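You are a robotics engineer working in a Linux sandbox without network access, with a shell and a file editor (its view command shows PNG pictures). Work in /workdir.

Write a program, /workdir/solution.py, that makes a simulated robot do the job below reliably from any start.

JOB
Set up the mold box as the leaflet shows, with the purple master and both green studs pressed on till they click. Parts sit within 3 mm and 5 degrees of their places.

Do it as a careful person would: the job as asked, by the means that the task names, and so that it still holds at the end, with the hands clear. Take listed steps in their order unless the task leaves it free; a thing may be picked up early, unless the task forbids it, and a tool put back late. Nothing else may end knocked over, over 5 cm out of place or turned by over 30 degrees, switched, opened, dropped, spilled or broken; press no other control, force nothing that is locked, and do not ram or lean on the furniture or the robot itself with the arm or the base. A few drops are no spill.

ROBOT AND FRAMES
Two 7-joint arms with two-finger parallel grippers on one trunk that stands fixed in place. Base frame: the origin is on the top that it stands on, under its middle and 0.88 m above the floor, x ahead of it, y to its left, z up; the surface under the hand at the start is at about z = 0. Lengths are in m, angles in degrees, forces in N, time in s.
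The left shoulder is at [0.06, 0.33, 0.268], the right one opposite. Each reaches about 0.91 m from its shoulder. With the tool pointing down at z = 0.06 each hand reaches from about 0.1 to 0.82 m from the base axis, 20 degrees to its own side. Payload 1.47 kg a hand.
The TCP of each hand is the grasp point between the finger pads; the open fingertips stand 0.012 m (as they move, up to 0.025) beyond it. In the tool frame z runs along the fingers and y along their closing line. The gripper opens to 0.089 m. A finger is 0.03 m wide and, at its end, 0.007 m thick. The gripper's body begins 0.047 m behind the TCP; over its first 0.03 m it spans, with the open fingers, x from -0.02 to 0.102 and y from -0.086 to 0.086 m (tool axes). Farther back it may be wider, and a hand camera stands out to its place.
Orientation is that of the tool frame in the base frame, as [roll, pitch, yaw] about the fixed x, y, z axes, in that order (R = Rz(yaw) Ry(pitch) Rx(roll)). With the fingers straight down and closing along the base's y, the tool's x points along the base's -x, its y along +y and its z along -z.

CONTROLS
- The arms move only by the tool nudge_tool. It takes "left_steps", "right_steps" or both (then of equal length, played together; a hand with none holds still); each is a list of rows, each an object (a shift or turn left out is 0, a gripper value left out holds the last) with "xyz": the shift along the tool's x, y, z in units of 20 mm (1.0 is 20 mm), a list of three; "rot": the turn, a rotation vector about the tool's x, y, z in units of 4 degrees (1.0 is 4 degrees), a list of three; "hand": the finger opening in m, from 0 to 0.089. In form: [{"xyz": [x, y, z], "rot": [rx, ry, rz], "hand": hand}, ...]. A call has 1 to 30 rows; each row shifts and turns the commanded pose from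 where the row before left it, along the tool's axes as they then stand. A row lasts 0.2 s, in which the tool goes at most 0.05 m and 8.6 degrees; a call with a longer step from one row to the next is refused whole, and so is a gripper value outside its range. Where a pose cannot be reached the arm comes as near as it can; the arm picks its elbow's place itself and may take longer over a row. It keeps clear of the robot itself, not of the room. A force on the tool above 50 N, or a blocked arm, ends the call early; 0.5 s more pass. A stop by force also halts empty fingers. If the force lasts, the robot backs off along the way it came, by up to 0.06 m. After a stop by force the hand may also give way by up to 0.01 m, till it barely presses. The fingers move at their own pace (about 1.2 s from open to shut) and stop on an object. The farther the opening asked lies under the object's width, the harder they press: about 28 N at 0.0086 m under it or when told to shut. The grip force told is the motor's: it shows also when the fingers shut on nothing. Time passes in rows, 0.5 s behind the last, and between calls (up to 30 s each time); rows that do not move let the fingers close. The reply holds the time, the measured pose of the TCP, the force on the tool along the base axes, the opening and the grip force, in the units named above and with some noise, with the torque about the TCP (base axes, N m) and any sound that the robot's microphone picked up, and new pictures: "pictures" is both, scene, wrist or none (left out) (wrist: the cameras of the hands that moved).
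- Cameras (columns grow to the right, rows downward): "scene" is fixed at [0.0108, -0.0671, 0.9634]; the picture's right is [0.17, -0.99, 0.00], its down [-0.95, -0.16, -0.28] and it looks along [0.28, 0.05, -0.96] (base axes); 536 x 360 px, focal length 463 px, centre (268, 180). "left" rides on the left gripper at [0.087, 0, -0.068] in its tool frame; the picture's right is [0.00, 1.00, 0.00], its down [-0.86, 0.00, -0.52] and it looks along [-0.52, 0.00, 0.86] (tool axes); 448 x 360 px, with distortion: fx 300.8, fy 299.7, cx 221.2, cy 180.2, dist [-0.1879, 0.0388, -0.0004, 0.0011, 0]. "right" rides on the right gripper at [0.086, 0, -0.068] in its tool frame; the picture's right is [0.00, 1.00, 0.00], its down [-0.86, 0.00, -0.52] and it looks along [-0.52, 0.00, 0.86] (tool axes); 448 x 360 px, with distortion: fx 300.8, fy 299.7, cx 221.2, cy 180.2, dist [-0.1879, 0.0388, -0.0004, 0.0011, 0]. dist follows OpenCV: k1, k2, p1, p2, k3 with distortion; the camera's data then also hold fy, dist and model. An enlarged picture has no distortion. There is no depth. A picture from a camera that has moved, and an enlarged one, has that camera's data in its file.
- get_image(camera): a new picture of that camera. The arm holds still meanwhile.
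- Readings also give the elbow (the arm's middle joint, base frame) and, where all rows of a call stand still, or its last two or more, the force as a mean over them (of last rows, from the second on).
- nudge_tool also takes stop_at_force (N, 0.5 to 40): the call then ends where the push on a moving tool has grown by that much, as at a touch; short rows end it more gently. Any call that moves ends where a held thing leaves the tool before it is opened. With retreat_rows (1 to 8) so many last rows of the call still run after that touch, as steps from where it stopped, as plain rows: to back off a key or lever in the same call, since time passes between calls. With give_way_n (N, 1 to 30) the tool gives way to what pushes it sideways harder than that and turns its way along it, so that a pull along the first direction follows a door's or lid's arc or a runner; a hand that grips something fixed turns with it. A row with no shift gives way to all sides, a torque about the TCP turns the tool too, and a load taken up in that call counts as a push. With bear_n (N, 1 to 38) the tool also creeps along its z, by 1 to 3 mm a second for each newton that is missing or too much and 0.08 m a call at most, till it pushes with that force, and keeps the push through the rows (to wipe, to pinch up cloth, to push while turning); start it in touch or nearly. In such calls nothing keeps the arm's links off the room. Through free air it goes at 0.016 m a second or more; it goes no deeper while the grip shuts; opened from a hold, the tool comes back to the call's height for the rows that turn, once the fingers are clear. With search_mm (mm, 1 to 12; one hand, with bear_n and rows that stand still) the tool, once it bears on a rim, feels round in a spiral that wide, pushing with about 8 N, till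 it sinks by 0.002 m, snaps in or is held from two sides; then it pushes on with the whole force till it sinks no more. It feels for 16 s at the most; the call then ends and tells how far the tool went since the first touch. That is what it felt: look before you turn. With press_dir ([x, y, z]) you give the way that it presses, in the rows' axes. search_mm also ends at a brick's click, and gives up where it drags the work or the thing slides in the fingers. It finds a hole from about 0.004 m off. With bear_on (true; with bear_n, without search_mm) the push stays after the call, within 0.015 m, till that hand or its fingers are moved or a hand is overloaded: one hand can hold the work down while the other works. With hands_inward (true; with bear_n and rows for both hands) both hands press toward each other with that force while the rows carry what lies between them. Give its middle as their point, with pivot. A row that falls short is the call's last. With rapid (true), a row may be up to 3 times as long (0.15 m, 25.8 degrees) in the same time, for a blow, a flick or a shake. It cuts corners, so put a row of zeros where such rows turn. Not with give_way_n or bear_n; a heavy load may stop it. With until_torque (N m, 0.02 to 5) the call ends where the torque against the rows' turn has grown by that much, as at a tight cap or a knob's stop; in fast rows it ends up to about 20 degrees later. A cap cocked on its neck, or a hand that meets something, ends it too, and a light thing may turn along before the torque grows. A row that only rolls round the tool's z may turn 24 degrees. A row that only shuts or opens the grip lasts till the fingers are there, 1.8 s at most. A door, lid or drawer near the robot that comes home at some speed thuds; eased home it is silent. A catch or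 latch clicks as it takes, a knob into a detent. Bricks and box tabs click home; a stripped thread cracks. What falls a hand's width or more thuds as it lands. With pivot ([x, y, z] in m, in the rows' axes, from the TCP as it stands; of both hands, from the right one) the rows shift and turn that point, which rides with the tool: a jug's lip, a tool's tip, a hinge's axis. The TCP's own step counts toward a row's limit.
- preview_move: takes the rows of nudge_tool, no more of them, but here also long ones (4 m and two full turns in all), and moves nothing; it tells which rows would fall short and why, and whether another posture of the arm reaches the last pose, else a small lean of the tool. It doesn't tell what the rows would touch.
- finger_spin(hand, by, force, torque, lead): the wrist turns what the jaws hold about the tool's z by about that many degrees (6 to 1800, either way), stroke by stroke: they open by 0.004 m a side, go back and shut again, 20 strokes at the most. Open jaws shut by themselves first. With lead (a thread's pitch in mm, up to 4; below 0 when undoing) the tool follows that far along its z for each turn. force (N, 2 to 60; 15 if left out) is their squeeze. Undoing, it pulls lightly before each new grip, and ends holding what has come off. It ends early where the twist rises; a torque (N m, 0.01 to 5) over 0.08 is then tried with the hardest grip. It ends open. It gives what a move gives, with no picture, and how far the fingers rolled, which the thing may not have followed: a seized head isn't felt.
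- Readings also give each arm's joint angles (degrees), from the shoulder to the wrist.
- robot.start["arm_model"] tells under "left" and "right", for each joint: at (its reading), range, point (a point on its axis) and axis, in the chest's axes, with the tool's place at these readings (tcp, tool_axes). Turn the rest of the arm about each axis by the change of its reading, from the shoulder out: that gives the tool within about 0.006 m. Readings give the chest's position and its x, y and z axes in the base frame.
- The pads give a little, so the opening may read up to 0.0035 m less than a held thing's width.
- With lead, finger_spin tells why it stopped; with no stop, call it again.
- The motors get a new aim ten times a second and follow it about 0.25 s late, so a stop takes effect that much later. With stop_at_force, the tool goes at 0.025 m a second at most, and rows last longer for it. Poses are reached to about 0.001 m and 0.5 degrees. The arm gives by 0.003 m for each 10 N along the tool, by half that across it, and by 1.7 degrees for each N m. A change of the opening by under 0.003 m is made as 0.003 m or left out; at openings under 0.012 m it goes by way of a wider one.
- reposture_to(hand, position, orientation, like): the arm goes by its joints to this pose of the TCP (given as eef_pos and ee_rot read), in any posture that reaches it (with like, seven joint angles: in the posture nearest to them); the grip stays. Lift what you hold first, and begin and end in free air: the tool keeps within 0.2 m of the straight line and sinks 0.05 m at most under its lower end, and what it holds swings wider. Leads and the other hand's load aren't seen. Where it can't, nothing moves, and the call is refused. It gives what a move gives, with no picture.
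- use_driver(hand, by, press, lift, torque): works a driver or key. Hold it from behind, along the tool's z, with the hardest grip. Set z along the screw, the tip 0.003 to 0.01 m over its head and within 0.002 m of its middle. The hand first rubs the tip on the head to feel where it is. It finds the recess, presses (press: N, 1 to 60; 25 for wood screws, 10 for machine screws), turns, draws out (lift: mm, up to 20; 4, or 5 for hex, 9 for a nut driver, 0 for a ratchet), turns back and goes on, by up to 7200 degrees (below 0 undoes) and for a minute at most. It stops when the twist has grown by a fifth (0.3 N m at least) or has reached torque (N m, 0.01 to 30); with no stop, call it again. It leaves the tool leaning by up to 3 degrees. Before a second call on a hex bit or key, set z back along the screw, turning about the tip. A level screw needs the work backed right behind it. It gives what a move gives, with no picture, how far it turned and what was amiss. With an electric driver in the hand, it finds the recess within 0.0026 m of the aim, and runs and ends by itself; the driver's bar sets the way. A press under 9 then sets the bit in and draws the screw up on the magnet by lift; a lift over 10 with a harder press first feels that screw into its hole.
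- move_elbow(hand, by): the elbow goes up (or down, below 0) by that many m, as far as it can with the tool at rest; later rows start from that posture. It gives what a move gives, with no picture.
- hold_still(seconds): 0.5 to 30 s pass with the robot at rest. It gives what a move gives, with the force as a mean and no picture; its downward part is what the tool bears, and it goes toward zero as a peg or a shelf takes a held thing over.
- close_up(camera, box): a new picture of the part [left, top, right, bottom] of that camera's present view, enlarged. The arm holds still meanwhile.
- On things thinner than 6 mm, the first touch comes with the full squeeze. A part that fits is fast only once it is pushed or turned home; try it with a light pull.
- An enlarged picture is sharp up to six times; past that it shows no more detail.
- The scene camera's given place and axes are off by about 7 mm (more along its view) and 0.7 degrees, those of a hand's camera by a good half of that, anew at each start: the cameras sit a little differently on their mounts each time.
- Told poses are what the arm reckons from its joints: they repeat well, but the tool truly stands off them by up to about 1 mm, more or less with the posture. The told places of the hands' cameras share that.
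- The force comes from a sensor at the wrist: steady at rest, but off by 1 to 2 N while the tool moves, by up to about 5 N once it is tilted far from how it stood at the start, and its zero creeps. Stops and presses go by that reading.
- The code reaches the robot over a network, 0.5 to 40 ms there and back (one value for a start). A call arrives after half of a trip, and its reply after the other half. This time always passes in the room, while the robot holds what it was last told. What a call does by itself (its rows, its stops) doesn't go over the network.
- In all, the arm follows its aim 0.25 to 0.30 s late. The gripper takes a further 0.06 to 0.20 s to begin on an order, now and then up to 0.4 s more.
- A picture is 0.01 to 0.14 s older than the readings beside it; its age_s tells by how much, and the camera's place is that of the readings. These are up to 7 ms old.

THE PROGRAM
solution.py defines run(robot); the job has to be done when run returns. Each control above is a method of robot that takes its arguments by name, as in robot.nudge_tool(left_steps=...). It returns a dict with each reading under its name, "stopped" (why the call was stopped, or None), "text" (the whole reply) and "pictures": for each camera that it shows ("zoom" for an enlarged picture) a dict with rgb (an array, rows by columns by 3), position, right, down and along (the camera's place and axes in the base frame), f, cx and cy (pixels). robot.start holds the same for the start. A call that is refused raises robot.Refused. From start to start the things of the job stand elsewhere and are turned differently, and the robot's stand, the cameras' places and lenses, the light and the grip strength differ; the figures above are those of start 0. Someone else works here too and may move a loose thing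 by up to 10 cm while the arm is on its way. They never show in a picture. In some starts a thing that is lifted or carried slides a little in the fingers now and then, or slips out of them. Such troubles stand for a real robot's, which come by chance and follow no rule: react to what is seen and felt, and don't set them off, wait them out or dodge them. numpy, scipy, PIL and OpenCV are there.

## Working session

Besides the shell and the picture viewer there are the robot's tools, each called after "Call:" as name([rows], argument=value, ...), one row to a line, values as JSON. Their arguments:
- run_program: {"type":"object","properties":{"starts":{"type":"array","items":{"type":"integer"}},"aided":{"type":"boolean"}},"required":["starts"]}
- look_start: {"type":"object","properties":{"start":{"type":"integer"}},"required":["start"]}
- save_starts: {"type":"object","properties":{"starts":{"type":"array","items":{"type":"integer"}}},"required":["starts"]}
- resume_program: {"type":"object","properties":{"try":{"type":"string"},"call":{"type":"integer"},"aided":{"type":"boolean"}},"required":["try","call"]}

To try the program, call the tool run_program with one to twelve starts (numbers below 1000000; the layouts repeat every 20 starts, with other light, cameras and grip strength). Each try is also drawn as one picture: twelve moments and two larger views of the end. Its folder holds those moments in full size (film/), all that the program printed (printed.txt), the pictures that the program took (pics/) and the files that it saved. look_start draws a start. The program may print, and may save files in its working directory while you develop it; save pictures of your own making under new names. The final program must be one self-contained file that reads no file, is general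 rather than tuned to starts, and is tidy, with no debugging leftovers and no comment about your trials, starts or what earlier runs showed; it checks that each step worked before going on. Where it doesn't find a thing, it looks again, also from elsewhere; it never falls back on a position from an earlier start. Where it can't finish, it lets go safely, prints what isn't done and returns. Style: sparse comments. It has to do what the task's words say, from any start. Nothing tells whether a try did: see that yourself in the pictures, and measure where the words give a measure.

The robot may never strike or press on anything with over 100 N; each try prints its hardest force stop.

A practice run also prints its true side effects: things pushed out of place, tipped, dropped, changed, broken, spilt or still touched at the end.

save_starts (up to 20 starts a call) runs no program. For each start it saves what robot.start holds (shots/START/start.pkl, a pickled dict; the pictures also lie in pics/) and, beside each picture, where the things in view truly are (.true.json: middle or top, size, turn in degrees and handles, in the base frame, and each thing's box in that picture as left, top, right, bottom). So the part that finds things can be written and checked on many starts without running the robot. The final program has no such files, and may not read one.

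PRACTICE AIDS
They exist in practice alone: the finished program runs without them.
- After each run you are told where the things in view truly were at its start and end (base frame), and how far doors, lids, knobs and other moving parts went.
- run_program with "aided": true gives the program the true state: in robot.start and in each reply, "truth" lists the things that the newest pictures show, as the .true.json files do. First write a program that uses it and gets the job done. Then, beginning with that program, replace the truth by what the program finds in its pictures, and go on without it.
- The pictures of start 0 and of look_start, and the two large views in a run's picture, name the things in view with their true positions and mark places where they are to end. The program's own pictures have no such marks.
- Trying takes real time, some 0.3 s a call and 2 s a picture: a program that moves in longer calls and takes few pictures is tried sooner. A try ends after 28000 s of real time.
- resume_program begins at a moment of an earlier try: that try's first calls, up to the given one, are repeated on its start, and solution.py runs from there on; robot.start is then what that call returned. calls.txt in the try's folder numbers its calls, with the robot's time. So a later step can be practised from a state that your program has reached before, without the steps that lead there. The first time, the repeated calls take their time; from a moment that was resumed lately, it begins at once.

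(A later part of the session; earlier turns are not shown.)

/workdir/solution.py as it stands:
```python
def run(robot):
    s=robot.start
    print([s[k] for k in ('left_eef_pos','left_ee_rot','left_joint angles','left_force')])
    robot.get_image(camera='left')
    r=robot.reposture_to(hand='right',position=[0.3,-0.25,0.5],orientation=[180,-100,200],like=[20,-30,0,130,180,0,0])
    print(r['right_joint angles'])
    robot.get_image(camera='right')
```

View /workdir/v/a.png

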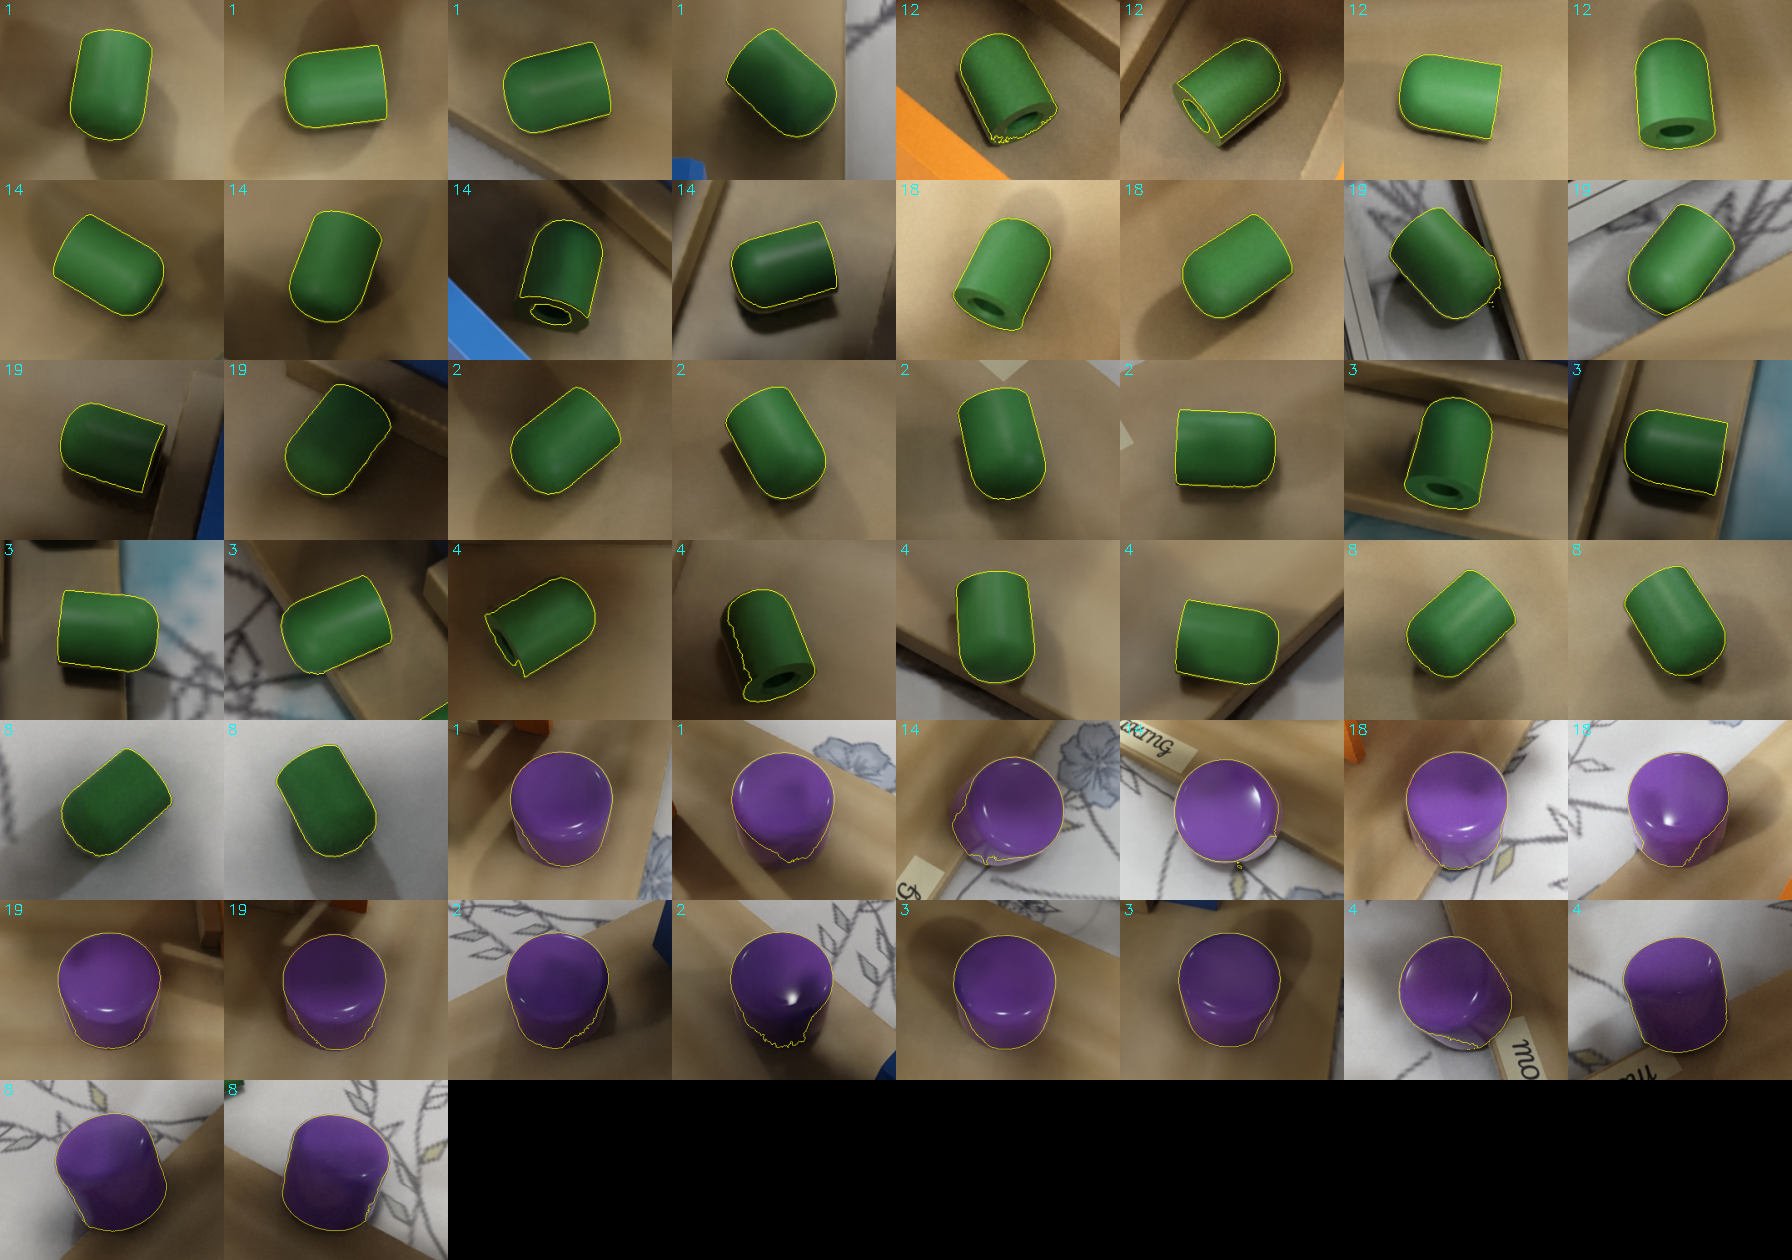

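```bash
cd /workdir/dev && ls -la . src && wc -l src/* && cat build.sh && cat src/1_geometry.py
```

```text
.:
total 152
drwxr-xr-x 3 agent agent  4096 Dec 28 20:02 .
drwxr-xr-x 8 agent agent  4096 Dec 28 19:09 ..
-rwxr-xr-x 1 agent agent   280 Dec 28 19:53 build.sh
-rw-r--r-- 1 agent agent   236 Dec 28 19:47 cal1.pkl
-rw-r--r-- 1 agent agent  2262 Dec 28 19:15 cal1.py
-rw-r--r-- 1 agent agent  7690 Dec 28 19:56 collect.py
-rw-r--r-- 1 agent agent   320 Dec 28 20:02 data.py
-rw-r--r-- 1 agent agent  2238 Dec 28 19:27 exp_common.py
-rw-r--r-- 1 agent agent   519 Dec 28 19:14 fk.py
-rw-r--r-- 1 agent agent  1759 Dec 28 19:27 kin0.py
-rw-r--r-- 1 agent agent  1892 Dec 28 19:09 lib0.py
-rw-r--r-- 1 agent agent 57437 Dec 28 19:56 main.py
-rw-r--r-- 1 agent agent   670 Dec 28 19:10 mont.py
-rw-r--r-- 1 agent agent  1661 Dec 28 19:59 off.py
-rw-r--r-- 1 agent agent  1404 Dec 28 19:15 rect.py
drwxr-xr-x 2 agent agent  4096 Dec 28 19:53 src
-rw-r--r-- 1 agent agent   796 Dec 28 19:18 t1.py
-rw-r--r-- 1 agent agent  4394 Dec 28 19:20 t2.py
-rw-r--r-- 1 agent agent  1577 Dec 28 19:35 t3.py
-rw-r--r-- 1 agent agent  5789 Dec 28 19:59 tail.py
-rw-r--r-- 1 agent agent   618 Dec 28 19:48 truth.py

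src:
total 76
drwxr-xr-x 2 agent agent  4096 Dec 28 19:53 .
drwxr-xr-x 3 agent agent  4096 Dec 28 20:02 ..
-rw-r--r-- 1 agent agent  7803 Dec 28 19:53 1_geometry.py
-rw-r--r-- 1 agent agent 13034 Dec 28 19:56 2_arm.py
-rw-r--r-- 1 agent agent 12304 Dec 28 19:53 3_vision.py
-rw-r--r-- 1 agent agent 10560 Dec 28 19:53 4_bench.py
-rw-r--r-- 1 agent agent 13736 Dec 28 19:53 5_job.py
  211 src/1_geometry.py
  251 src/2_arm.py
  251 src/3_vision.py
  224 src/4_bench.py
  294 src/5_job.py
 1231 total
#!/bin/bash
cd /workdir/dev
cat src/*.py > main.py
if [ "$1" = final ]; then cp main.py ../solution.py; else cat main.py tail.py $1 > ../solution.py; fi
python3 -m pyflakes main.py 2>/dev/null; python3 -c "import ast;ast.parse(open('/workdir/solution.py').read())"; wc -l main.py
"""Sets up the mold box: master, both studs, blue walls, orange walls, in the leaflet's order."""
import itertools
import math

import cv2
import numpy as np
from scipy.optimize import least_squares
from scipy.sparse.csgraph import dijkstra
from scipy.spatial.transform import Rotation

BOARD_HALF = np.array([0.1, 0.29])
BOARD_TOP = 0.009
BASE_HALF = 0.066
BASE_HEIGHT = 0.017
GROOVE_DEPTH = 0.005
PIN_HEIGHT = 0.009
CLUTTER_TOP = 0.078
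HALF = {'master': (0.019, 0.019, 0.014), 'stud': (0.007, 0.007, 0.009),
        'blue': (0.06, 0.003, 0.027), 'orange': (0.06, 0.003, 0.027)}
WALLS = ('blue', 'orange')
NAMES = {'master': 'master', 'stud': 'stud', 'blue': 'blue wall', 'orange': 'orange wall'}
TIP_HEIGHT = {'master': 0.012, 'stud': 0.0025, 'blue': 0.036, 'orange': 0.036}
RINGS = [(0, 0)] + [(r * math.cos(a), r * math.sin(a)) for r, n in ((0.001, 6), (0.002, 10))
                    for a in np.linspace(0, 2 * np.pi, n, endpoint=False)]
# In the base's frame: origin in the middle of its top, x toward a blue dot.
DOTS = np.array([[0.055, 0, 0], [0, 0.055, 0], [-0.055, 0, 0], [0, -0.055, 0]])
STUD_PINS = ((0.025, -0.025), (-0.025, 0.025))
GROOVES = {'blue': ((0.04, 0, 90), (-0.04, 0, 90)), 'orange': ((0, 0.04, 0), (0, -0.04, 0))}
CAMERA = np.array([0.087, 0, -0.068])


class Setback(Exception):
    """A step went wrong and may be tried again."""


class Unreachable(Setback):
    """No safe posture or way was found; nothing has moved."""


class GiveUp(Exception):
    """The job cannot be finished."""


def turn(axis, degrees):
    return Rotation.from_euler(axis, degrees, degrees=True).as_matrix()


def pose(p=(0, 0, 0), R=np.eye(3)):
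    T = np.eye(4)
    T[:3, :3], T[:3, 3] = R, p
    return T


def level(x, y, z, yaw=0.0):
    return pose((x, y, z), turn('z', yaw))


def nudged(values):
    return pose(values[:3], Rotation.from_rotvec(values[3:]).as_matrix())


def moved(T, shift):
    return pose(T[:3, 3] + shift, T[:3, :3])


def at_height(T, z):
    return pose((T[0, 3], T[1, 3], z), T[:3, :3])


def carry(T, points):
    return np.asarray(points) @ T[:3, :3].T + T[:3, 3]


def azimuth(v):
    return math.degrees(math.atan2(v[1], v[0]))


def tilt_of(T):
    return math.degrees(math.acos(np.clip(T[2, 2], -1, 1)))


def wrap(degrees, period=360):
    return (degrees + period / 2) % period - period / 2


def tool_at(point, heading, tilt=0.0, offset=(0, 0, 0)):
    """Tool pose that has `offset` at `point`; the camera faces `heading` and rises with `tilt`."""
    R = turn('z', heading + 180) @ turn('y', tilt) @ np.diag([-1.0, 1.0, -1.0])
    return pose(np.asarray(point) - R @ offset, R)


def tip_reach(opening):
    return -0.0299 + math.sqrt(0.055 ** 2 - (opening / 2 - 0.009) ** 2)


def finger_spheres(opening):
    tip, side, rows = tip_reach(opening), opening / 2, []
    for back, r, n in ((0.0035, 0.0035, 5), (0.011, 0.005, 4), (0.02, 0.006, 3), (0.03, 0.007, 3), (0.04, 0.009, 2)):
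        rows += [(x, side + r, tip - back, r) for x in np.linspace(r - 0.015, 0.015 - r, n)]
    for x in (-0.007, 0.007):
        rows += [(x, side + 0.013, tip - 0.048, 0.012), (x, side + 0.024, tip - 0.061, 0.013),
                 (x, 0.6 * side + 0.035, -0.065, 0.016)]
    return np.vstack([rows, np.multiply(rows, [1, -1, 1, 1])])


BODY_SPHERES = np.array([[0, 0.022, -0.077, 0.031], [0, -0.022, -0.077, 0.031], [0, 0, -0.115, 0.048],
                         [-0.035, 0, -0.1, 0.028], [0.088, 0, -0.075, 0.028], [0.055, 0, -0.1, 0.025]])


def solid(T, half, rounding=0.0):
    return T, np.array(half, float), rounding


def block(frame, x, y, z):
    low, high = np.transpose([x, y, z])
    return solid(frame @ pose((low + high) / 2), (high - low) / 2)


def post(x, y, top, radius):
    return solid(pose((x, y, top / 2)), (radius, radius, top / 2), radius)


def distance(solids, points):
    """Signed distance from each point to the nearest of some boxes with rounded upright edges."""
    if not solids:
        return np.ones(points.shape[:-1])
    frames, half, rounding = (np.array(column) for column in zip(*solids))
    axes = frames[:, :3, :3]
    local = (points.reshape(-1, 3) @ np.hstack(axes)).reshape(-1, len(solids), 3)
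    q = np.abs(local - np.einsum('sj,sjk->sk', frames[:, :3, 3], axes)) - half
    x, y, z = q[..., 0] + rounding, q[..., 1] + rounding, q[..., 2]
    side = np.hypot(np.maximum(x, 0), np.maximum(y, 0)) + np.minimum(np.maximum(x, y), 0) - rounding
    d = np.hypot(np.maximum(side, 0), np.maximum(z, 0)) + np.minimum(np.maximum(side, z), 0)
    return d.min(1).reshape(points.shape[:-1])


STAND = [post(0, 0, 1.2, 0.03), post(0, 0, 0.07, 0.057), block(pose(), (0, 0.062), (-0.022, 0.022), (0, 0.125)),
         block(pose(), (-0.1, 0.1), (-0.13, 0.13), (0.78, 1.2)), post(0.06, 0.33, 0.25, 0.066), post(0.06, -0.33, 0.25, 0.066)]


def room_solids(board):
    """Keep-out zones for the leaflet, the machines and the walls round the board."""
    here = pose((board[0, 3], board[1, 3], 0))
    leaflet = here @ pose((0.115, -0.07, 0), turn('y', 36))
    return [block(leaflet, (0, 0.2), (-0.235, 0.235), (0, 0.335)),
            solid(here @ pose((0.183, 0.22, 0.045)), (0.07, 0.077, 0.045), 0.055),
            block(here, (0.04, 0.27), (-0.58, -0.297), (0, 0.103)),
            block(here, (0.005, 0.1), (-0.5, -0.36), (0, 0.04)),
            block(here, (0.0, 0.3), (0.35, 0.6), (0, 0.05)),
            block(here, (0.03, 0.3), (0.38, 0.6), (0, 0.395)),
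            block(here, (-1, 1), (0.522, 1), (-1, 2)), block(here, (0.385, 1), (-2, 2), (-1, 2))]


def outline_points(kind):
    """Points whose convex hull is the part, about its middle, with z toward its top."""
    x, y, z = HALF[kind]
    if kind in WALLS:
        return np.array(list(itertools.product((-x, x), (-y, y), (-z, z))))
    edge = 0.004 if kind == 'master' else 0.006
    arc = np.linspace(0, np.pi / 2, 7)
    rings = [(x, -z)] + list(zip(x - edge + edge * np.cos(arc), z - edge + edge * np.sin(arc)))
    around = np.linspace(0, 2 * np.pi, 40, endpoint=False)
    return np.array([(r * math.cos(a), r * math.sin(a), h) for r, h in rings for a in around])


OUTLINES = {kind: outline_points(kind) for kind in HALF}


class Part:
    def __init__(self, kind, T):
        self.kind, self.T, self.seat = kind, T, None

    @property
    def p(self):
        return self.T[:3, 3]

    @property
    def bottom(self):
        return carry(self.T, OUTLINES[self.kind])[:, 2].min()

    def solid(self):
        return solid(self.T, HALF[self.kind], 0 if self.kind in WALLS else HALF[self.kind][0])

    def spheres(self):
        if self.kind in WALLS:
            return np.array([(x, 0, z, 0.009) for x in np.linspace(-0.053, 0.053, 6) for z in (-0.02, 0.02)])
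        return np.array([(0, 0, 0, 1.15 * max(HALF[self.kind]))])


def settled(part, base):
    """A measured pose, with the tilt and height that the part's support leaves it."""
    tilt, toward = tilt_of(part.T), azimuth(part.T[:3, 2])
    for plain in (0, 90, 180):
        if abs(tilt - plain) < 9:
            tilt = plain
    rested = Part(part.kind, pose(part.p, turn('yz', (tilt, toward))))
    top = BOARD_TOP + BASE_HEIGHT if base is None else base[2, 3]
    miss = min((z - rested.bottom for z in (0, BOARD_TOP, top, top + 2 * HALF['master'][2])), key=abs)
    return moved(rested.T, (0, 0, miss if abs(miss) < 0.003 else 0))


def between_pads(kind, T):
    """A part's pose in the tool's frame once the pads have centred and squared it."""
    axis = T[:3, 1] if kind in WALLS else T[:3, 2]
    if kind in WALLS or abs(axis[1]) > 0.7:
        wanted = np.array([0, np.sign(axis[1]), 0])
    else:
        wanted = axis * (1, 0, 1) / math.hypot(axis[0], axis[2])
    return pose(T[:3, 3] * (1, 0, 1), Rotation.from_rotvec(np.cross(axis, wanted)).as_matrix() @ T[:3, :3])
```

```bash
cd /workdir/dev && cat src/2_arm.py
```

```text
def spin(axis, angles):
    K = np.cross(np.eye(3), axis)
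    return np.eye(3) + np.sin(angles)[:, None, None] * K + (1 - np.cos(angles))[:, None, None] * (K @ K)


class Chain:
    """Kinematics of one arm, for many postures at once."""

    def __init__(self, model, chest):
        self.at = np.radians(model['at'])
        self.low, self.high = np.radians(model['range']).T
        self.points = carry(chest, model['point'])
        self.axes = np.array(model['axis']) @ chest[:3, :3].T
        self.axes /= np.linalg.norm(self.axes, axis=1, keepdims=True)
        self.tool = chest @ pose(model['tcp'], Rotation.from_matrix(np.transpose(model['tool_axes'])).as_matrix())

    def forward(self, q):
        R, t = np.eye(3)[None], np.zeros((len(q), 3))
        points, axes = np.empty((2, len(q), 7, 3))
        for i in range(7):
            points[:, i], axes[:, i] = R @ self.points[i] + t, R @ self.axes[i]
            R = R @ spin(self.axes[i], q[:, i] - self.at[i])
            t = points[:, i] - R @ self.points[i]
        T = np.tile(np.eye(4), (len(q), 1, 1))
        T[:, :3, :3], T[:, :3, 3] = R, t
        return points, axes, T @ self.tool

    def solve(self, q, goal, rounds):
        """Postures near q that reach the goals, and how freely the tool can move there (below 0: not reached)."""
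        for _ in range(rounds):
            points, axes, T = self.forward(q)
            twist = Rotation.from_matrix(goal[:, :3, :3] @ T[:, :3, :3].transpose(0, 2, 1)).as_rotvec()
            error = np.hstack([goal[:, :3, 3] - T[:, :3, 3], 0.2 * twist])
            J = np.concatenate([np.cross(axes, T[:, None, :3, 3] - points), 0.2 * axes], 2)
            gram = J.transpose(0, 2, 1) @ J
            step = (J @ np.linalg.solve(gram + 1e-4 * np.eye(6), error[..., None]))[..., 0]
            q = q + step / np.maximum(1, np.abs(step).max(1, keepdims=True) / 0.5)
        ease = np.sqrt(np.abs(np.linalg.eigvalsh(gram)[:, 0]))
        return q, np.where(np.linalg.norm(error, axis=1) < 5e-4, ease, -1)

    def margin(self, q):
        return np.degrees(np.minimum(q - self.low, self.high - q).min(1))

    def spheres(self, q, tool_spheres):
        """Centres and radii of spheres that cover the arm: three for the upper arm, ten more, then the tool's."""
        P, A, T = self.forward(q)
        shoulder, elbow, wrist = P[:, 1], P[:, 3], P[:, 4]
        along = A[:, 4] * np.sign(np.sum(A[:, 4] * (wrist - elbow), 1, keepdims=True))
        links = [(shoulder + t * (P[:, 2] - shoulder), 0.062) for t in (0, 0.33, 0.66, 1)]
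        links += [(elbow, 0.078), ((elbow + wrist - 0.2 * along) / 2, 0.062), (wrist, 0.062)]
        links += [(wrist - d * along, 0.052) for d in (0.2, 0.135, 0.07)]
        links += [(T[:, :3, 3] - d * T[:, :3, 2], 0.05) for d in (0.16, 0.2, 0.245)]
        tool = tool_spheres[:, :3] @ T[:, :3, :3].transpose(0, 2, 1) + T[:, None, :3, 3]
        centres = np.concatenate([np.stack([c for c, _ in links], 1), tool], 1)
        return centres, np.r_[[r for _, r in links], tool_spheres[:, 3]]


class Link:
    """The line to the robot; keeps the newest readings and counts the clicks heard."""

    def __init__(self, robot):
        self.robot, self.readings, self.clicks = robot, robot.start, 0

    def call(self, name, **arguments):
        try:
            reply = getattr(self.robot, name)(**arguments)
        except self.robot.Refused as refusal:
            raise Setback(f'{name} was refused: {refusal}') from None
        if 'left_eef_pos' in reply:
            self.readings = reply
        self.clicks += any(line.startswith('heard') and 'snap' in line for line in reply['text'].splitlines())
        return reply


class Arm:
    SEEDS = np.radians([[-30, -50, -60, 70, -120, 10, -170], [110, 50, 60, 165, 120, 110, 170]])
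    REST = np.radians([0, -30, 0, 108, 0, 112, -150])

    def __init__(self, link, side):
        start = link.readings
        chest = pose(start['chest position'], Rotation.from_matrix(np.transpose(start['chest axes'])).as_matrix())
        self.link, self.side, self.chain = link, side, Chain(start['arm_model'][side], chest)
        self.aim = self.pose
        self.mount, self.gains, self.calibrated = pose(), None, False
        self.held, self.in_hand = None, None
        self.other = None
        self.random = np.random.default_rng(1)

    def reading(self, name):
        return self.link.readings[f'{self.side}_{name}']

    @property
    def pose(self):
        return pose(self.reading('eef_pos'), turn('xyz', self.reading('ee_rot')))

    @property
    def joints(self):
        return np.radians(self.reading('joint angles'))

    @property
    def opening(self):
        return self.reading('grip_width')

    def tool_spheres(self, opening=None):
        rows = [BODY_SPHERES, finger_spheres(self.opening if opening is None else opening)]
        if self.held:
            load = self.held.spheres()
            rows.append(np.c_[carry(self.in_hand, load[:, :3]), load[:, 3]])
        return np.vstack(rows)

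    def clearance(self, q, solids, tool_spheres, other_q):
        centres, radii = self.chain.spheres(q, tool_spheres)
        others, other_radii = self.other.chain.spheres(other_q[None], self.other.tool_spheres()[::3])
        room = distance(solids, centres[:, 2:]) - radii[2:]
        across = np.linalg.norm(centres[:, :, None] - others[0], axis=-1) - radii[:, None] - other_radii - 0.01
        own = np.linalg.norm(centres[:, 10:, None] - centres[:, None, :3], axis=-1) - radii[10:, None] - radii[:3]
        return np.minimum.reduce([room.min(1), across.min((1, 2)), own.min((1, 2)) + 0.01])

    def postures(self, paths, solids, other_q, tries=14):
        """For each path of tool poses, the best posture to begin it in and that posture's merit."""
        goals = np.repeat(np.array(paths), tries, 0)
        seeds = self.random.uniform(*self.SEEDS, (len(goals), 7))
        seeds[::tries] = self.joints
        first, _ = self.chain.solve(seeds, goals[:, 0], 25)
        middle = (self.chain.low + self.chain.high) / 2
        q = first = (first - middle + np.pi) % (2 * np.pi) - np.pi + middle
        gap, margin, ease = np.full((3, len(q)), [[0.035], [25.0], [0.06]])
        for i in range(goals.shape[1]):
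            q, freedom = self.chain.solve(q, goals[:, i], 6)
            gap = np.minimum(gap, self.clearance(q, solids, BODY_SPHERES, other_q))
            margin, ease = np.minimum(margin, self.chain.margin(q)), np.minimum(ease, freedom)
        merit = gap / 0.035 + margin / 50 + ease / 0.12 - 0.08 * np.linalg.norm(first - self.joints, axis=1)
        merit -= 0.5 * np.maximum(0, np.abs(first[:, 2]) - 1.2) + 0.5 * np.maximum(0, np.abs(first[:, 0] - 0.7) - 1.3)
        merit = np.where((gap > 0.003) & (margin > 6) & (ease > 0.015), merit, -np.inf).reshape(len(paths), tries)
        best = merit.argmax(1) + tries * np.arange(len(paths))
        return first[best], merit.max(1)

    def route(self, goal, solids):
        """Postures to pass through, from a lazily checked random road map."""
        start, tool_spheres = self.joints, self.tool_spheres()

        def gap(q):
            return self.clearance(q, solids, tool_spheres, self.other.joints)

        need = min(0.015, gap(np.array([start, goal])).min() - 0.003)
        between = np.linspace(start, goal, 5).repeat(4, 0)
        higher = self.chain.forward(between)[2]
        higher[:, 2, 3] = np.maximum(higher[:, 2, 3], higher[[0, -1], 2, 3].min()) + np.tile([0.012, 0.03, 0.07, 0.14], 5)
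        raised = self.chain.solve(between, higher, 8)[0]
        for count, spread in ((0, 0), (60, 0.25), (120, 0.5), (200, 0.9)):
            nodes = start + self.random.random((count, 1)) * (goal - start) + self.random.normal(0, spread, (count, 7))
            nodes = np.vstack([raised, nodes])
            nodes = np.vstack([start, goal, nodes[(self.chain.margin(nodes) > 8) & (gap(nodes) > need + 0.004)]])
            cost = np.linalg.norm((nodes[:, None] - nodes) * [1.5, 2, 1.5, 1.5, 1, 1, 0.5], axis=-1) + 0.2
            checked = set()
            for _ in range(150):
                before = dijkstra(cost, indices=1, return_predecessors=True)[1]
                if before[0] < 0:
                    break
                way = [0]
                while way[-1] != 1:
                    way.append(before[way[-1]])
                for a, b in zip(way, way[1:]):
                    steps = 3 + int(np.abs(nodes[a] - nodes[b]).max() / 0.06)
                    if (a, b) not in checked and gap(np.linspace(nodes[a], nodes[b], steps)).min() < need:
                        cost[a, b] = cost[b, a] = np.inf
                        break
                    checked.add((a, b))
                else:
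                    return nodes[way]
        raise Unreachable(f'no free way for the {self.side} arm')

    def travel(self, goal, solids, T=None):
        way = self.route(goal, solids)
        stops = []
        for a, b in zip(way, way[1:]):
            legs = 1 + int(np.max(np.abs(b - a) / np.radians([45, 35, 45, 45, 70, 60, 130])))
            stops += list(np.linspace(a, b, legs + 1)[1:])
        poses = self.chain.forward(np.array(stops))[2]
        if T is not None:
            poses[-1] = T
        for q, target in zip(stops, poses):
            angles = Rotation.from_matrix(target[:3, :3]).as_euler('xyz', degrees=True)
            reply = self.link.call('reposture_to', hand=self.side, position=target[:3, 3].tolist(),
                                   orientation=angles.tolist(), like=np.degrees(q).tolist())
            self.aim = self.pose if reply['stopped'] else target
            if reply['stopped'] or np.abs(self.joints - q).max() > 0.6:
                raise Setback(f"the {self.side} arm did not get there: {reply['stopped']}")

    def slide(self, T, step=0.03, stop=None):
        """Straight move. With `stop` it ends at a touch of that force, and tells whether it did."""
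        while True:
            start = self.aim
            shift = T[:3, 3] - start[:3, 3]
            twist = Rotation.from_matrix(start[:3, :3].T @ T[:3, :3]).as_rotvec()
            count = max(1, math.ceil(np.linalg.norm(shift) / step), math.ceil(np.linalg.norm(twist) / 0.12))
            rows, aim = [], start
            for _ in range(min(count, 30)):
                local = aim[:3, :3].T @ shift / count
                rows.append({'xyz': (local / 0.02).tolist(), 'rot': (np.degrees(twist) / count / 4).tolist()})
                aim = aim @ nudged(np.r_[local, twist / count])
            guard = {'stop_at_force': stop} if stop else {}
            reply = self.link.call('nudge_tool', **{f'{self.side}_steps': rows}, **guard)
            self.aim = aim
            if reply['stopped']:
                if not stop or 'force' not in reply['stopped']:
                    self.aim = self.pose
                    raise Setback(f"the {self.side} hand was stopped: {reply['stopped']}")
                done = (self.pose[:3, 3] - start[:3, 3]) @ shift / max(shift @ shift, 1e-9)
                self.aim = moved(aim, start[:3, 3] + done * shift - aim[:3, 3])
                return True
            if count <= 30:
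                return False

    def go(self, T, step=0.03, stop=None):
        """Straight move that has to arrive."""
        touched = self.slide(T, step, stop)
        miss = T[:3, 3] - self.pose[:3, 3]
        if not touched and 0.0015 < np.linalg.norm(miss) < 0.015:
            self.aim = moved(self.aim, -miss)
            touched = self.slide(T, step, stop)
        if touched or np.linalg.norm(T[:3, 3] - self.pose[:3, 3]) > 0.004:
            raise Setback(f'the {self.side} hand ' + ('met something on its way' if touched else 'fell short'))

    def rise(self, z, step=0.03):
        if self.aim[2, 3] < z:
            self.slide(at_height(self.aim, z), step)

    def grip(self, opening):
        self.link.call('nudge_tool', **{f'{self.side}_steps': [{'hand': opening}]})

    def look(self, point=None, radius=None):
        """A picture of the hand's camera; with a point, enlarged round it."""
        if point is None:
            picture = self.link.call('get_image', camera=self.side)['pictures'][self.side]
        else:
            lens = self.link.robot.start['pictures'][self.side]
            height, width = lens['rgb'].shape[:2]
            eye = self.pose @ pose(CAMERA, turn('y', -31.2) @ turn('z', 90)) @ self.mount
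            local = carry(np.linalg.inv(eye), point)
            u, v = Lens(lens).pixels(local[None])[0]
            half_v = np.clip(lens['f'] * radius / local[2], height / 12, height / 2)
            half_u = half_v * width / height
            u, v = np.clip(u, half_u, width - half_u), np.clip(v, half_v, height - half_v)
            box = [int(round(x)) for x in (u - half_u, v - half_v, u + half_u, v + half_v)]
            picture = self.link.call('close_up', camera=self.side, box=box)['pictures']['zoom']
        if self.gains is None:
            self.gains = white_balance(picture['rgb'])
        return View(picture, self)
```

```bash
cd /workdir/dev && cat src/3_vision.py
```

```text
def white_balance(rgb):
    """Channel gains that make the table cloth grey."""
    pixels = cv2.blur(rgb, (3, 3)).reshape(-1, 3) + 1.0
    gains = np.ones(3)
    for limit in (0.3, 0.15, 0.1):
        shown = pixels * gains
        top = shown.max(1)
        pale = (1 - shown.min(1) / top < limit) & (top > np.median(top)) & (pixels.max(1) < 250)
        if pale.sum() > 500:
            white = np.median(pixels[pale] / pixels[pale].mean(1, keepdims=True), 0)
            gains = 1 / white
    return gains


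def colour_mask(rgb, kind):
    r, g, b = np.moveaxis(rgb / (rgb.max(-1, keepdims=True) + 6), -1, 0)
    if kind == 'master':
        return (np.minimum(r, b) - g > 0.11) & (b > 0.9 * r)
    if kind == 'stud':
        return g - np.maximum(r, b) > 0.13
    if kind == 'blue':
        return (b - r > 0.38) & (b - g > 0.2) & (g > 0.95 * r)
    if kind == 'orange':
        return (r - g > 0.44) & (r - b > 0.62)
    return (r - g > 0.1) & (r - g < 0.42) & (g - b > 0.13) & (r - b < 0.75)


class Lens:
    def __init__(self, picture):
        f = picture['f']
        self.K = np.array([[f, 0, picture['cx'] - 0.5], [0, picture.get('fy', f), picture['cy'] - 0.5], [0, 0, 1]])
        self.dist = np.array(picture.get('dist', np.zeros(5)), float)

    def pixels(self, local):
        k1, k2, p1, p2, k3 = self.dist
        x, y = np.moveaxis(local[..., :2] / np.maximum(local[..., 2:], 1e-3), -1, 0)
        rr = x * x + y * y
        radial = 1 + rr * (k1 + rr * (k2 + rr * k3))
        bent = np.stack([x * radial + 2 * p1 * x * y + p2 * (rr + 2 * x * x),
                         y * radial + 2 * p2 * x * y + p1 * (rr + 2 * y * y)], -1)
        return bent * self.K[[0, 1], [0, 1]] + self.K[:2, 2]

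    def rays(self, pixels):
        enough = (cv2.TERM_CRITERIA_COUNT, 20, 0)
        flat = cv2.undistortPointsIter(np.reshape(pixels, (-1, 1, 2)).astype(float), self.K, self.dist, None, None, enough)
        return np.c_[flat[:, 0], np.ones(len(flat))]


class View:
    """A hand camera's picture with its place in the room."""

    def __init__(self, picture, arm):
        self.arm, self.lens, self.tool = arm, Lens(picture), arm.pose
        self.rgb = cv2.GaussianBlur((picture['rgb'] * arm.gains).astype(np.float32), (0, 0), 0.7)
        axes = np.transpose([picture['right'], picture['down'], picture['along']])
        self.told = pose(picture['position'], Rotation.from_matrix(axes).as_matrix())
        free = np.zeros(self.rgb.shape[:2], np.uint8)
        free[3:-3, 3:-3] = 1
        spheres = finger_spheres(arm.opening)
        local = carry(np.linalg.inv(self.T) @ self.tool, spheres[:, :3])
        for (u, v), size in zip(self.lens.pixels(local), self.lens.K[0, 0] * (spheres[:, 3] + 0.002) / local[:, 2]):
            cv2.circle(free, (int(np.clip(u, -9e3, 9e3)), int(np.clip(v, -9e3, 9e3))), int(size), 0, -1)
        self.free = free > 0

    @property
    def T(self):
        return self.told @ self.arm.mount

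    @property
    def eye(self):
        return self.T[:3, 3]

    def pixels(self, points):
        return self.lens.pixels(carry(np.linalg.inv(self.T), points))

    def on_plane(self, pixels, z):
        rays = self.lens.rays(pixels) @ self.T[:3, :3].T
        return self.eye + rays * ((z - self.eye[2]) / np.minimum(rays[:, 2], -1e-3))[:, None]

    def shows(self, point, solids):
        u, v = np.round(self.pixels(point)).astype(int)
        patch = self.free[max(v - 8, 0):max(v + 9, 0), max(u - 8, 0):max(u + 9, 0)]
        return patch.size == 289 and patch.all() and sight_gap(self.eye, point[None], solids)[0] > 0.003

    def tinted(self, point, kind):
        u, v = np.round(self.pixels(point)).astype(int)
        return colour_mask(self.rgb[v - 8:v + 9, u - 8:u + 9], kind).sum() > 10

    def from_above(self, centre, half, cell):
        """The picture laid onto the level plane through `centre`; rows run along x."""
        x, y = (centre[i] + np.arange(-half[i], half[i], cell) for i in (0, 1))
        grid = np.stack(np.broadcast_arrays(x[:, None], y[None], centre[2]), -1)
        where = np.clip(self.pixels(grid), -10, 9e3).astype(np.float32)
        seen = cv2.remap(self.free.astype(np.uint8), where, None, cv2.INTER_NEAREST) > 0
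        return cv2.remap(self.rgb, where, None, cv2.INTER_LINEAR), seen, grid

    def blobs(self, kind, z):
        """Patches of a part's colour as (place at height z, area in square metres, outline in pixels)."""
        mask = cv2.morphologyEx(colour_mask(self.rgb, kind).astype(np.uint8), cv2.MORPH_OPEN, np.ones((2, 2), np.uint8))
        found = []
        for contour in cv2.findContours(mask, cv2.RETR_EXTERNAL, cv2.CHAIN_APPROX_NONE)[0]:
            moments = cv2.moments(cv2.convexHull(contour))
            if moments['m00'] > 12:
                place = self.on_plane([moments['m10'] / moments['m00'], moments['m01'] / moments['m00']], z)[0]
                scale = carry(np.linalg.inv(self.T), place)[2] / self.lens.K[0, 0]
                found.append((place, moments['m00'] * scale ** 2, contour[:, 0] - 0.5))
        return found

    def tangents(self, outline, place, others):
        """Planes (normal, offset) through the camera that touch an outline where nothing hides it."""
        rays = self.lens.rays(outline)
        angles = np.radians(np.arange(3, 360, 7.5))
        ways = np.c_[np.cos(angles), np.sin(angles)]
        reach = ways @ rays[:, :2].T
        touch = reach.argmax(1)
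        normals = np.c_[ways, -reach.max(1)] @ self.T[:3, :3].T
        normals /= np.linalg.norm(normals, axis=1, keepdims=True)
        u, v = np.round(outline[touch]).astype(int).T
        sights = rays[touch] @ self.T[:3, :3].T
        ends = self.eye + sights * (sights @ (place - self.eye) / np.sum(sights ** 2, 1))[:, None]
        usable = self.free[v, u] & (sight_gap(self.eye, ends, others) > 0.0015)
        return np.c_[normals, normals @ self.eye][usable]


def sight_gap(eye, points, solids):
    """How near the lines of sight to some points pass the solids."""
    back = eye - points
    back /= np.linalg.norm(back, axis=1, keepdims=True)
    samples = points[:, None] + np.arange(0.006, 0.11, 0.003)[:, None] * back[:, None]
    return distance(solids, samples).min(1)


def fit_outline(kind, planes, place, slack):
    """Fits a pose place(x) to tangent planes; `slack` is the spread allowed for each x. Gives the pose and its misfit."""
    slack = np.array(slack)

    def misses(x):
        T = place(x * slack)
        return ((planes[:, :3] @ carry(T, OUTLINES[kind]).T).max(1) - planes[:, 3]) / 0.0004

    x = np.zeros(len(slack))
    for loss in ('soft_l1', 'cauchy'):
        x = least_squares(lambda x: np.r_[misses(x), x], x, loss=loss, max_nfev=40).x
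    return place(x * slack), float(np.mean(np.log1p(misses(x) ** 2)))


def fit_round(kind, planes, centre, starts):
    """Best free pose of the master or a stud, from several starting directions of its axis."""
    fits = [fit_outline(kind, planes, lambda x, R=R: pose(centre + x[:3], R @ turn('xy', x[3:])),
                        (0.03, 0.03, 0.015, 60, 60)) for R in starts]
    return sorted(fits, key=lambda fit: fit[1])


def fit_wall(kind, view, outline, place):
    """Pose of a wall that stands on the board."""
    ground = view.on_plane(outline, place[2])[:, :2]
    along = azimuth(np.linalg.svd(ground - ground.mean(0), full_matrices=False)[2][0])
    planes = view.tangents(outline, place, [])
    if len(planes) < 40:
        return None, np.inf
    return fit_outline(kind, planes, lambda x: level(place[0] + x[0], place[1] + x[1], place[2], along + x[2]), (0.02, 0.02, 20))


def fit_board(views):
    """Pose of the rectangle that covers the most wood."""
    cell, centre, half = 0.003, (0.27, 0.03, BOARD_TOP), (0.3, 0.55)
    layers = [view.from_above(centre, half, cell) for view in views]
    wood = sum(np.where(colour_mask(rgb, 'wood'), 1.0, -0.3) * seen for rgb, seen, _ in layers).astype(np.float32)
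    middle, best = (half[1] / cell, half[0] / cell), (0, None)
    for yaw in np.arange(-20, 20.1, 0.5):
        M = cv2.getRotationMatrix2D(middle, -yaw, 1)
        cover = cv2.blur(cv2.warpAffine(wood, M, wood.shape[::-1]), tuple(int(round(2 * h / cell)) for h in BOARD_HALF[::-1]))
        row, column = np.unravel_index(cover.argmax(), cover.shape)
        if cover[row, column] > best[0]:
            x, y = turn('z', yaw)[:2, :2] @ [row * cell - half[0], column * cell - half[1]] + centre[:2]
            best = cover[row, column], level(x, y, 0, yaw)
    return best[1] if best[0] > 0.25 else None


def find_dots(view, centre, half):
    """The base's coloured dots near a point, as (0 for blue or 1 for orange, place, pixel)."""
    cell = 0.0005
    rgb, seen, grid = view.from_above(centre, (half, half), cell)
    blueness = (rgb[..., 2] - rgb[..., 0]) / (rgb.max(-1) + 10)
    radius = np.hypot(*np.mgrid[-18:19, -18:19]) * cell
    disc, ring = radius < 0.0038, (radius > 0.0068) & (radius < 0.009)

    def mean(image, kernel):
        return cv2.filter2D(image, -1, (kernel / kernel.sum()).astype(np.float32))

    around = mean(blueness, ring)
    unrest = np.sqrt(np.maximum(mean(blueness ** 2, ring) - around ** 2, 0))
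    plain = (np.abs(around) < 0.22) & (cv2.erode(seen.astype(np.uint8), (radius < 0.0065).astype(np.uint8)) > 0)
    dots = []
    for colour, sign in enumerate((1, -1)):
        contrast = sign * (mean(blueness, disc) - around)
        score = np.where(plain, contrast - 1.5 * unrest, 0)
        for row, column in np.argwhere((score > 0.08) & (score == cv2.dilate(score, np.ones((21, 21))))):
            if min(row, column, len(score) - 1 - row, len(score) - 1 - column) < 18:
                continue
            window = np.s_[row - 18:row + 19, column - 18:column + 19]
            share = sign * (blueness[window] - around[row, column]) / contrast[row, column]
            weight = np.clip(2 * share - 0.5, 0, 1) * (radius < 0.0072)
            r, g, b = rgb[window][disc].mean(0)
            if 0.72 < weight.sum() * cell ** 2 / (np.pi * 0.005 ** 2) < 1.4 and min(r, b) * 0.95 < g < max(r, b):
                place = np.average(grid[window].reshape(-1, 3), 0, weight.ravel())
                dots.append((colour, place, view.pixels(place)))
    return dots


def match_dots(dots, prior):
    """The base pose that explains the most dots, and {dot index: pixel}. Two dots only count near the prior."""
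    best = (1.0, None, None)
    for (i, a), (j, b) in itertools.permutations(itertools.product(range(4), dots), 2):
        seen, known = b[1] - a[1], DOTS[j] - DOTS[i]
        if i >= j or (i % 2, j % 2) != (a[0], b[0]) or abs(np.linalg.norm(seen) / np.linalg.norm(known) - 1) > 0.07:
            continue
        R = turn('z', azimuth(seen) - azimuth(known))
        T = pose((a[1] + b[1] - R @ (DOTS[i] + DOTS[j])) / 2, R)
        matched = {k: pixel for k, spot in enumerate(carry(T, DOTS)) for colour, place, pixel in dots
                   if colour == k % 2 and np.linalg.norm(place - spot) < 0.005}
        score = len(matched) - (1.5 if prior is None else min(1.5, np.linalg.norm(T[:2, 3] - prior[:2, 3]) / 0.012))
        if prior is not None and abs(wrap(azimuth(R[:, 0]) - azimuth(prior[:3, 0]))) > 90:
            continue
        if score > best[0]:
            best = score, T, matched
    return best[1:]


def fit_base(sightings, guess, mount=None):
    """Base pose from dots seen in some views; with a mount, the camera's true seat on the hand is fitted too."""
    slack = np.r_[0.05, 0.05, 0.0004 if mount is not None else 0.002, 30, [0.004] * 3, [0.008] * 3]

    def unpack(x):
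        x = x * slack[:len(x)]
        return guess @ level(*x[:4]), None if mount is None else nudged(x[4:])

    def misses(x):
        base, seat = unpack(x)
        errors = [x]
        for view, matched in sightings:
            eye = view.T if seat is None else view.told @ seat
            local = carry(np.linalg.inv(eye) @ base, DOTS[list(matched)])
            off = view.lens.pixels(local) - list(matched.values())
            errors.append((off * local[:, 2:] / view.lens.K[0, 0]).ravel() / 0.0002)
        return np.concatenate(errors)

    fit = least_squares(misses, np.zeros(4 if mount is None else 10), loss='soft_l1')
    return *unpack(fit.x), 0.0002 * np.sqrt(np.mean(fit.fun[len(fit.x):] ** 2))
```

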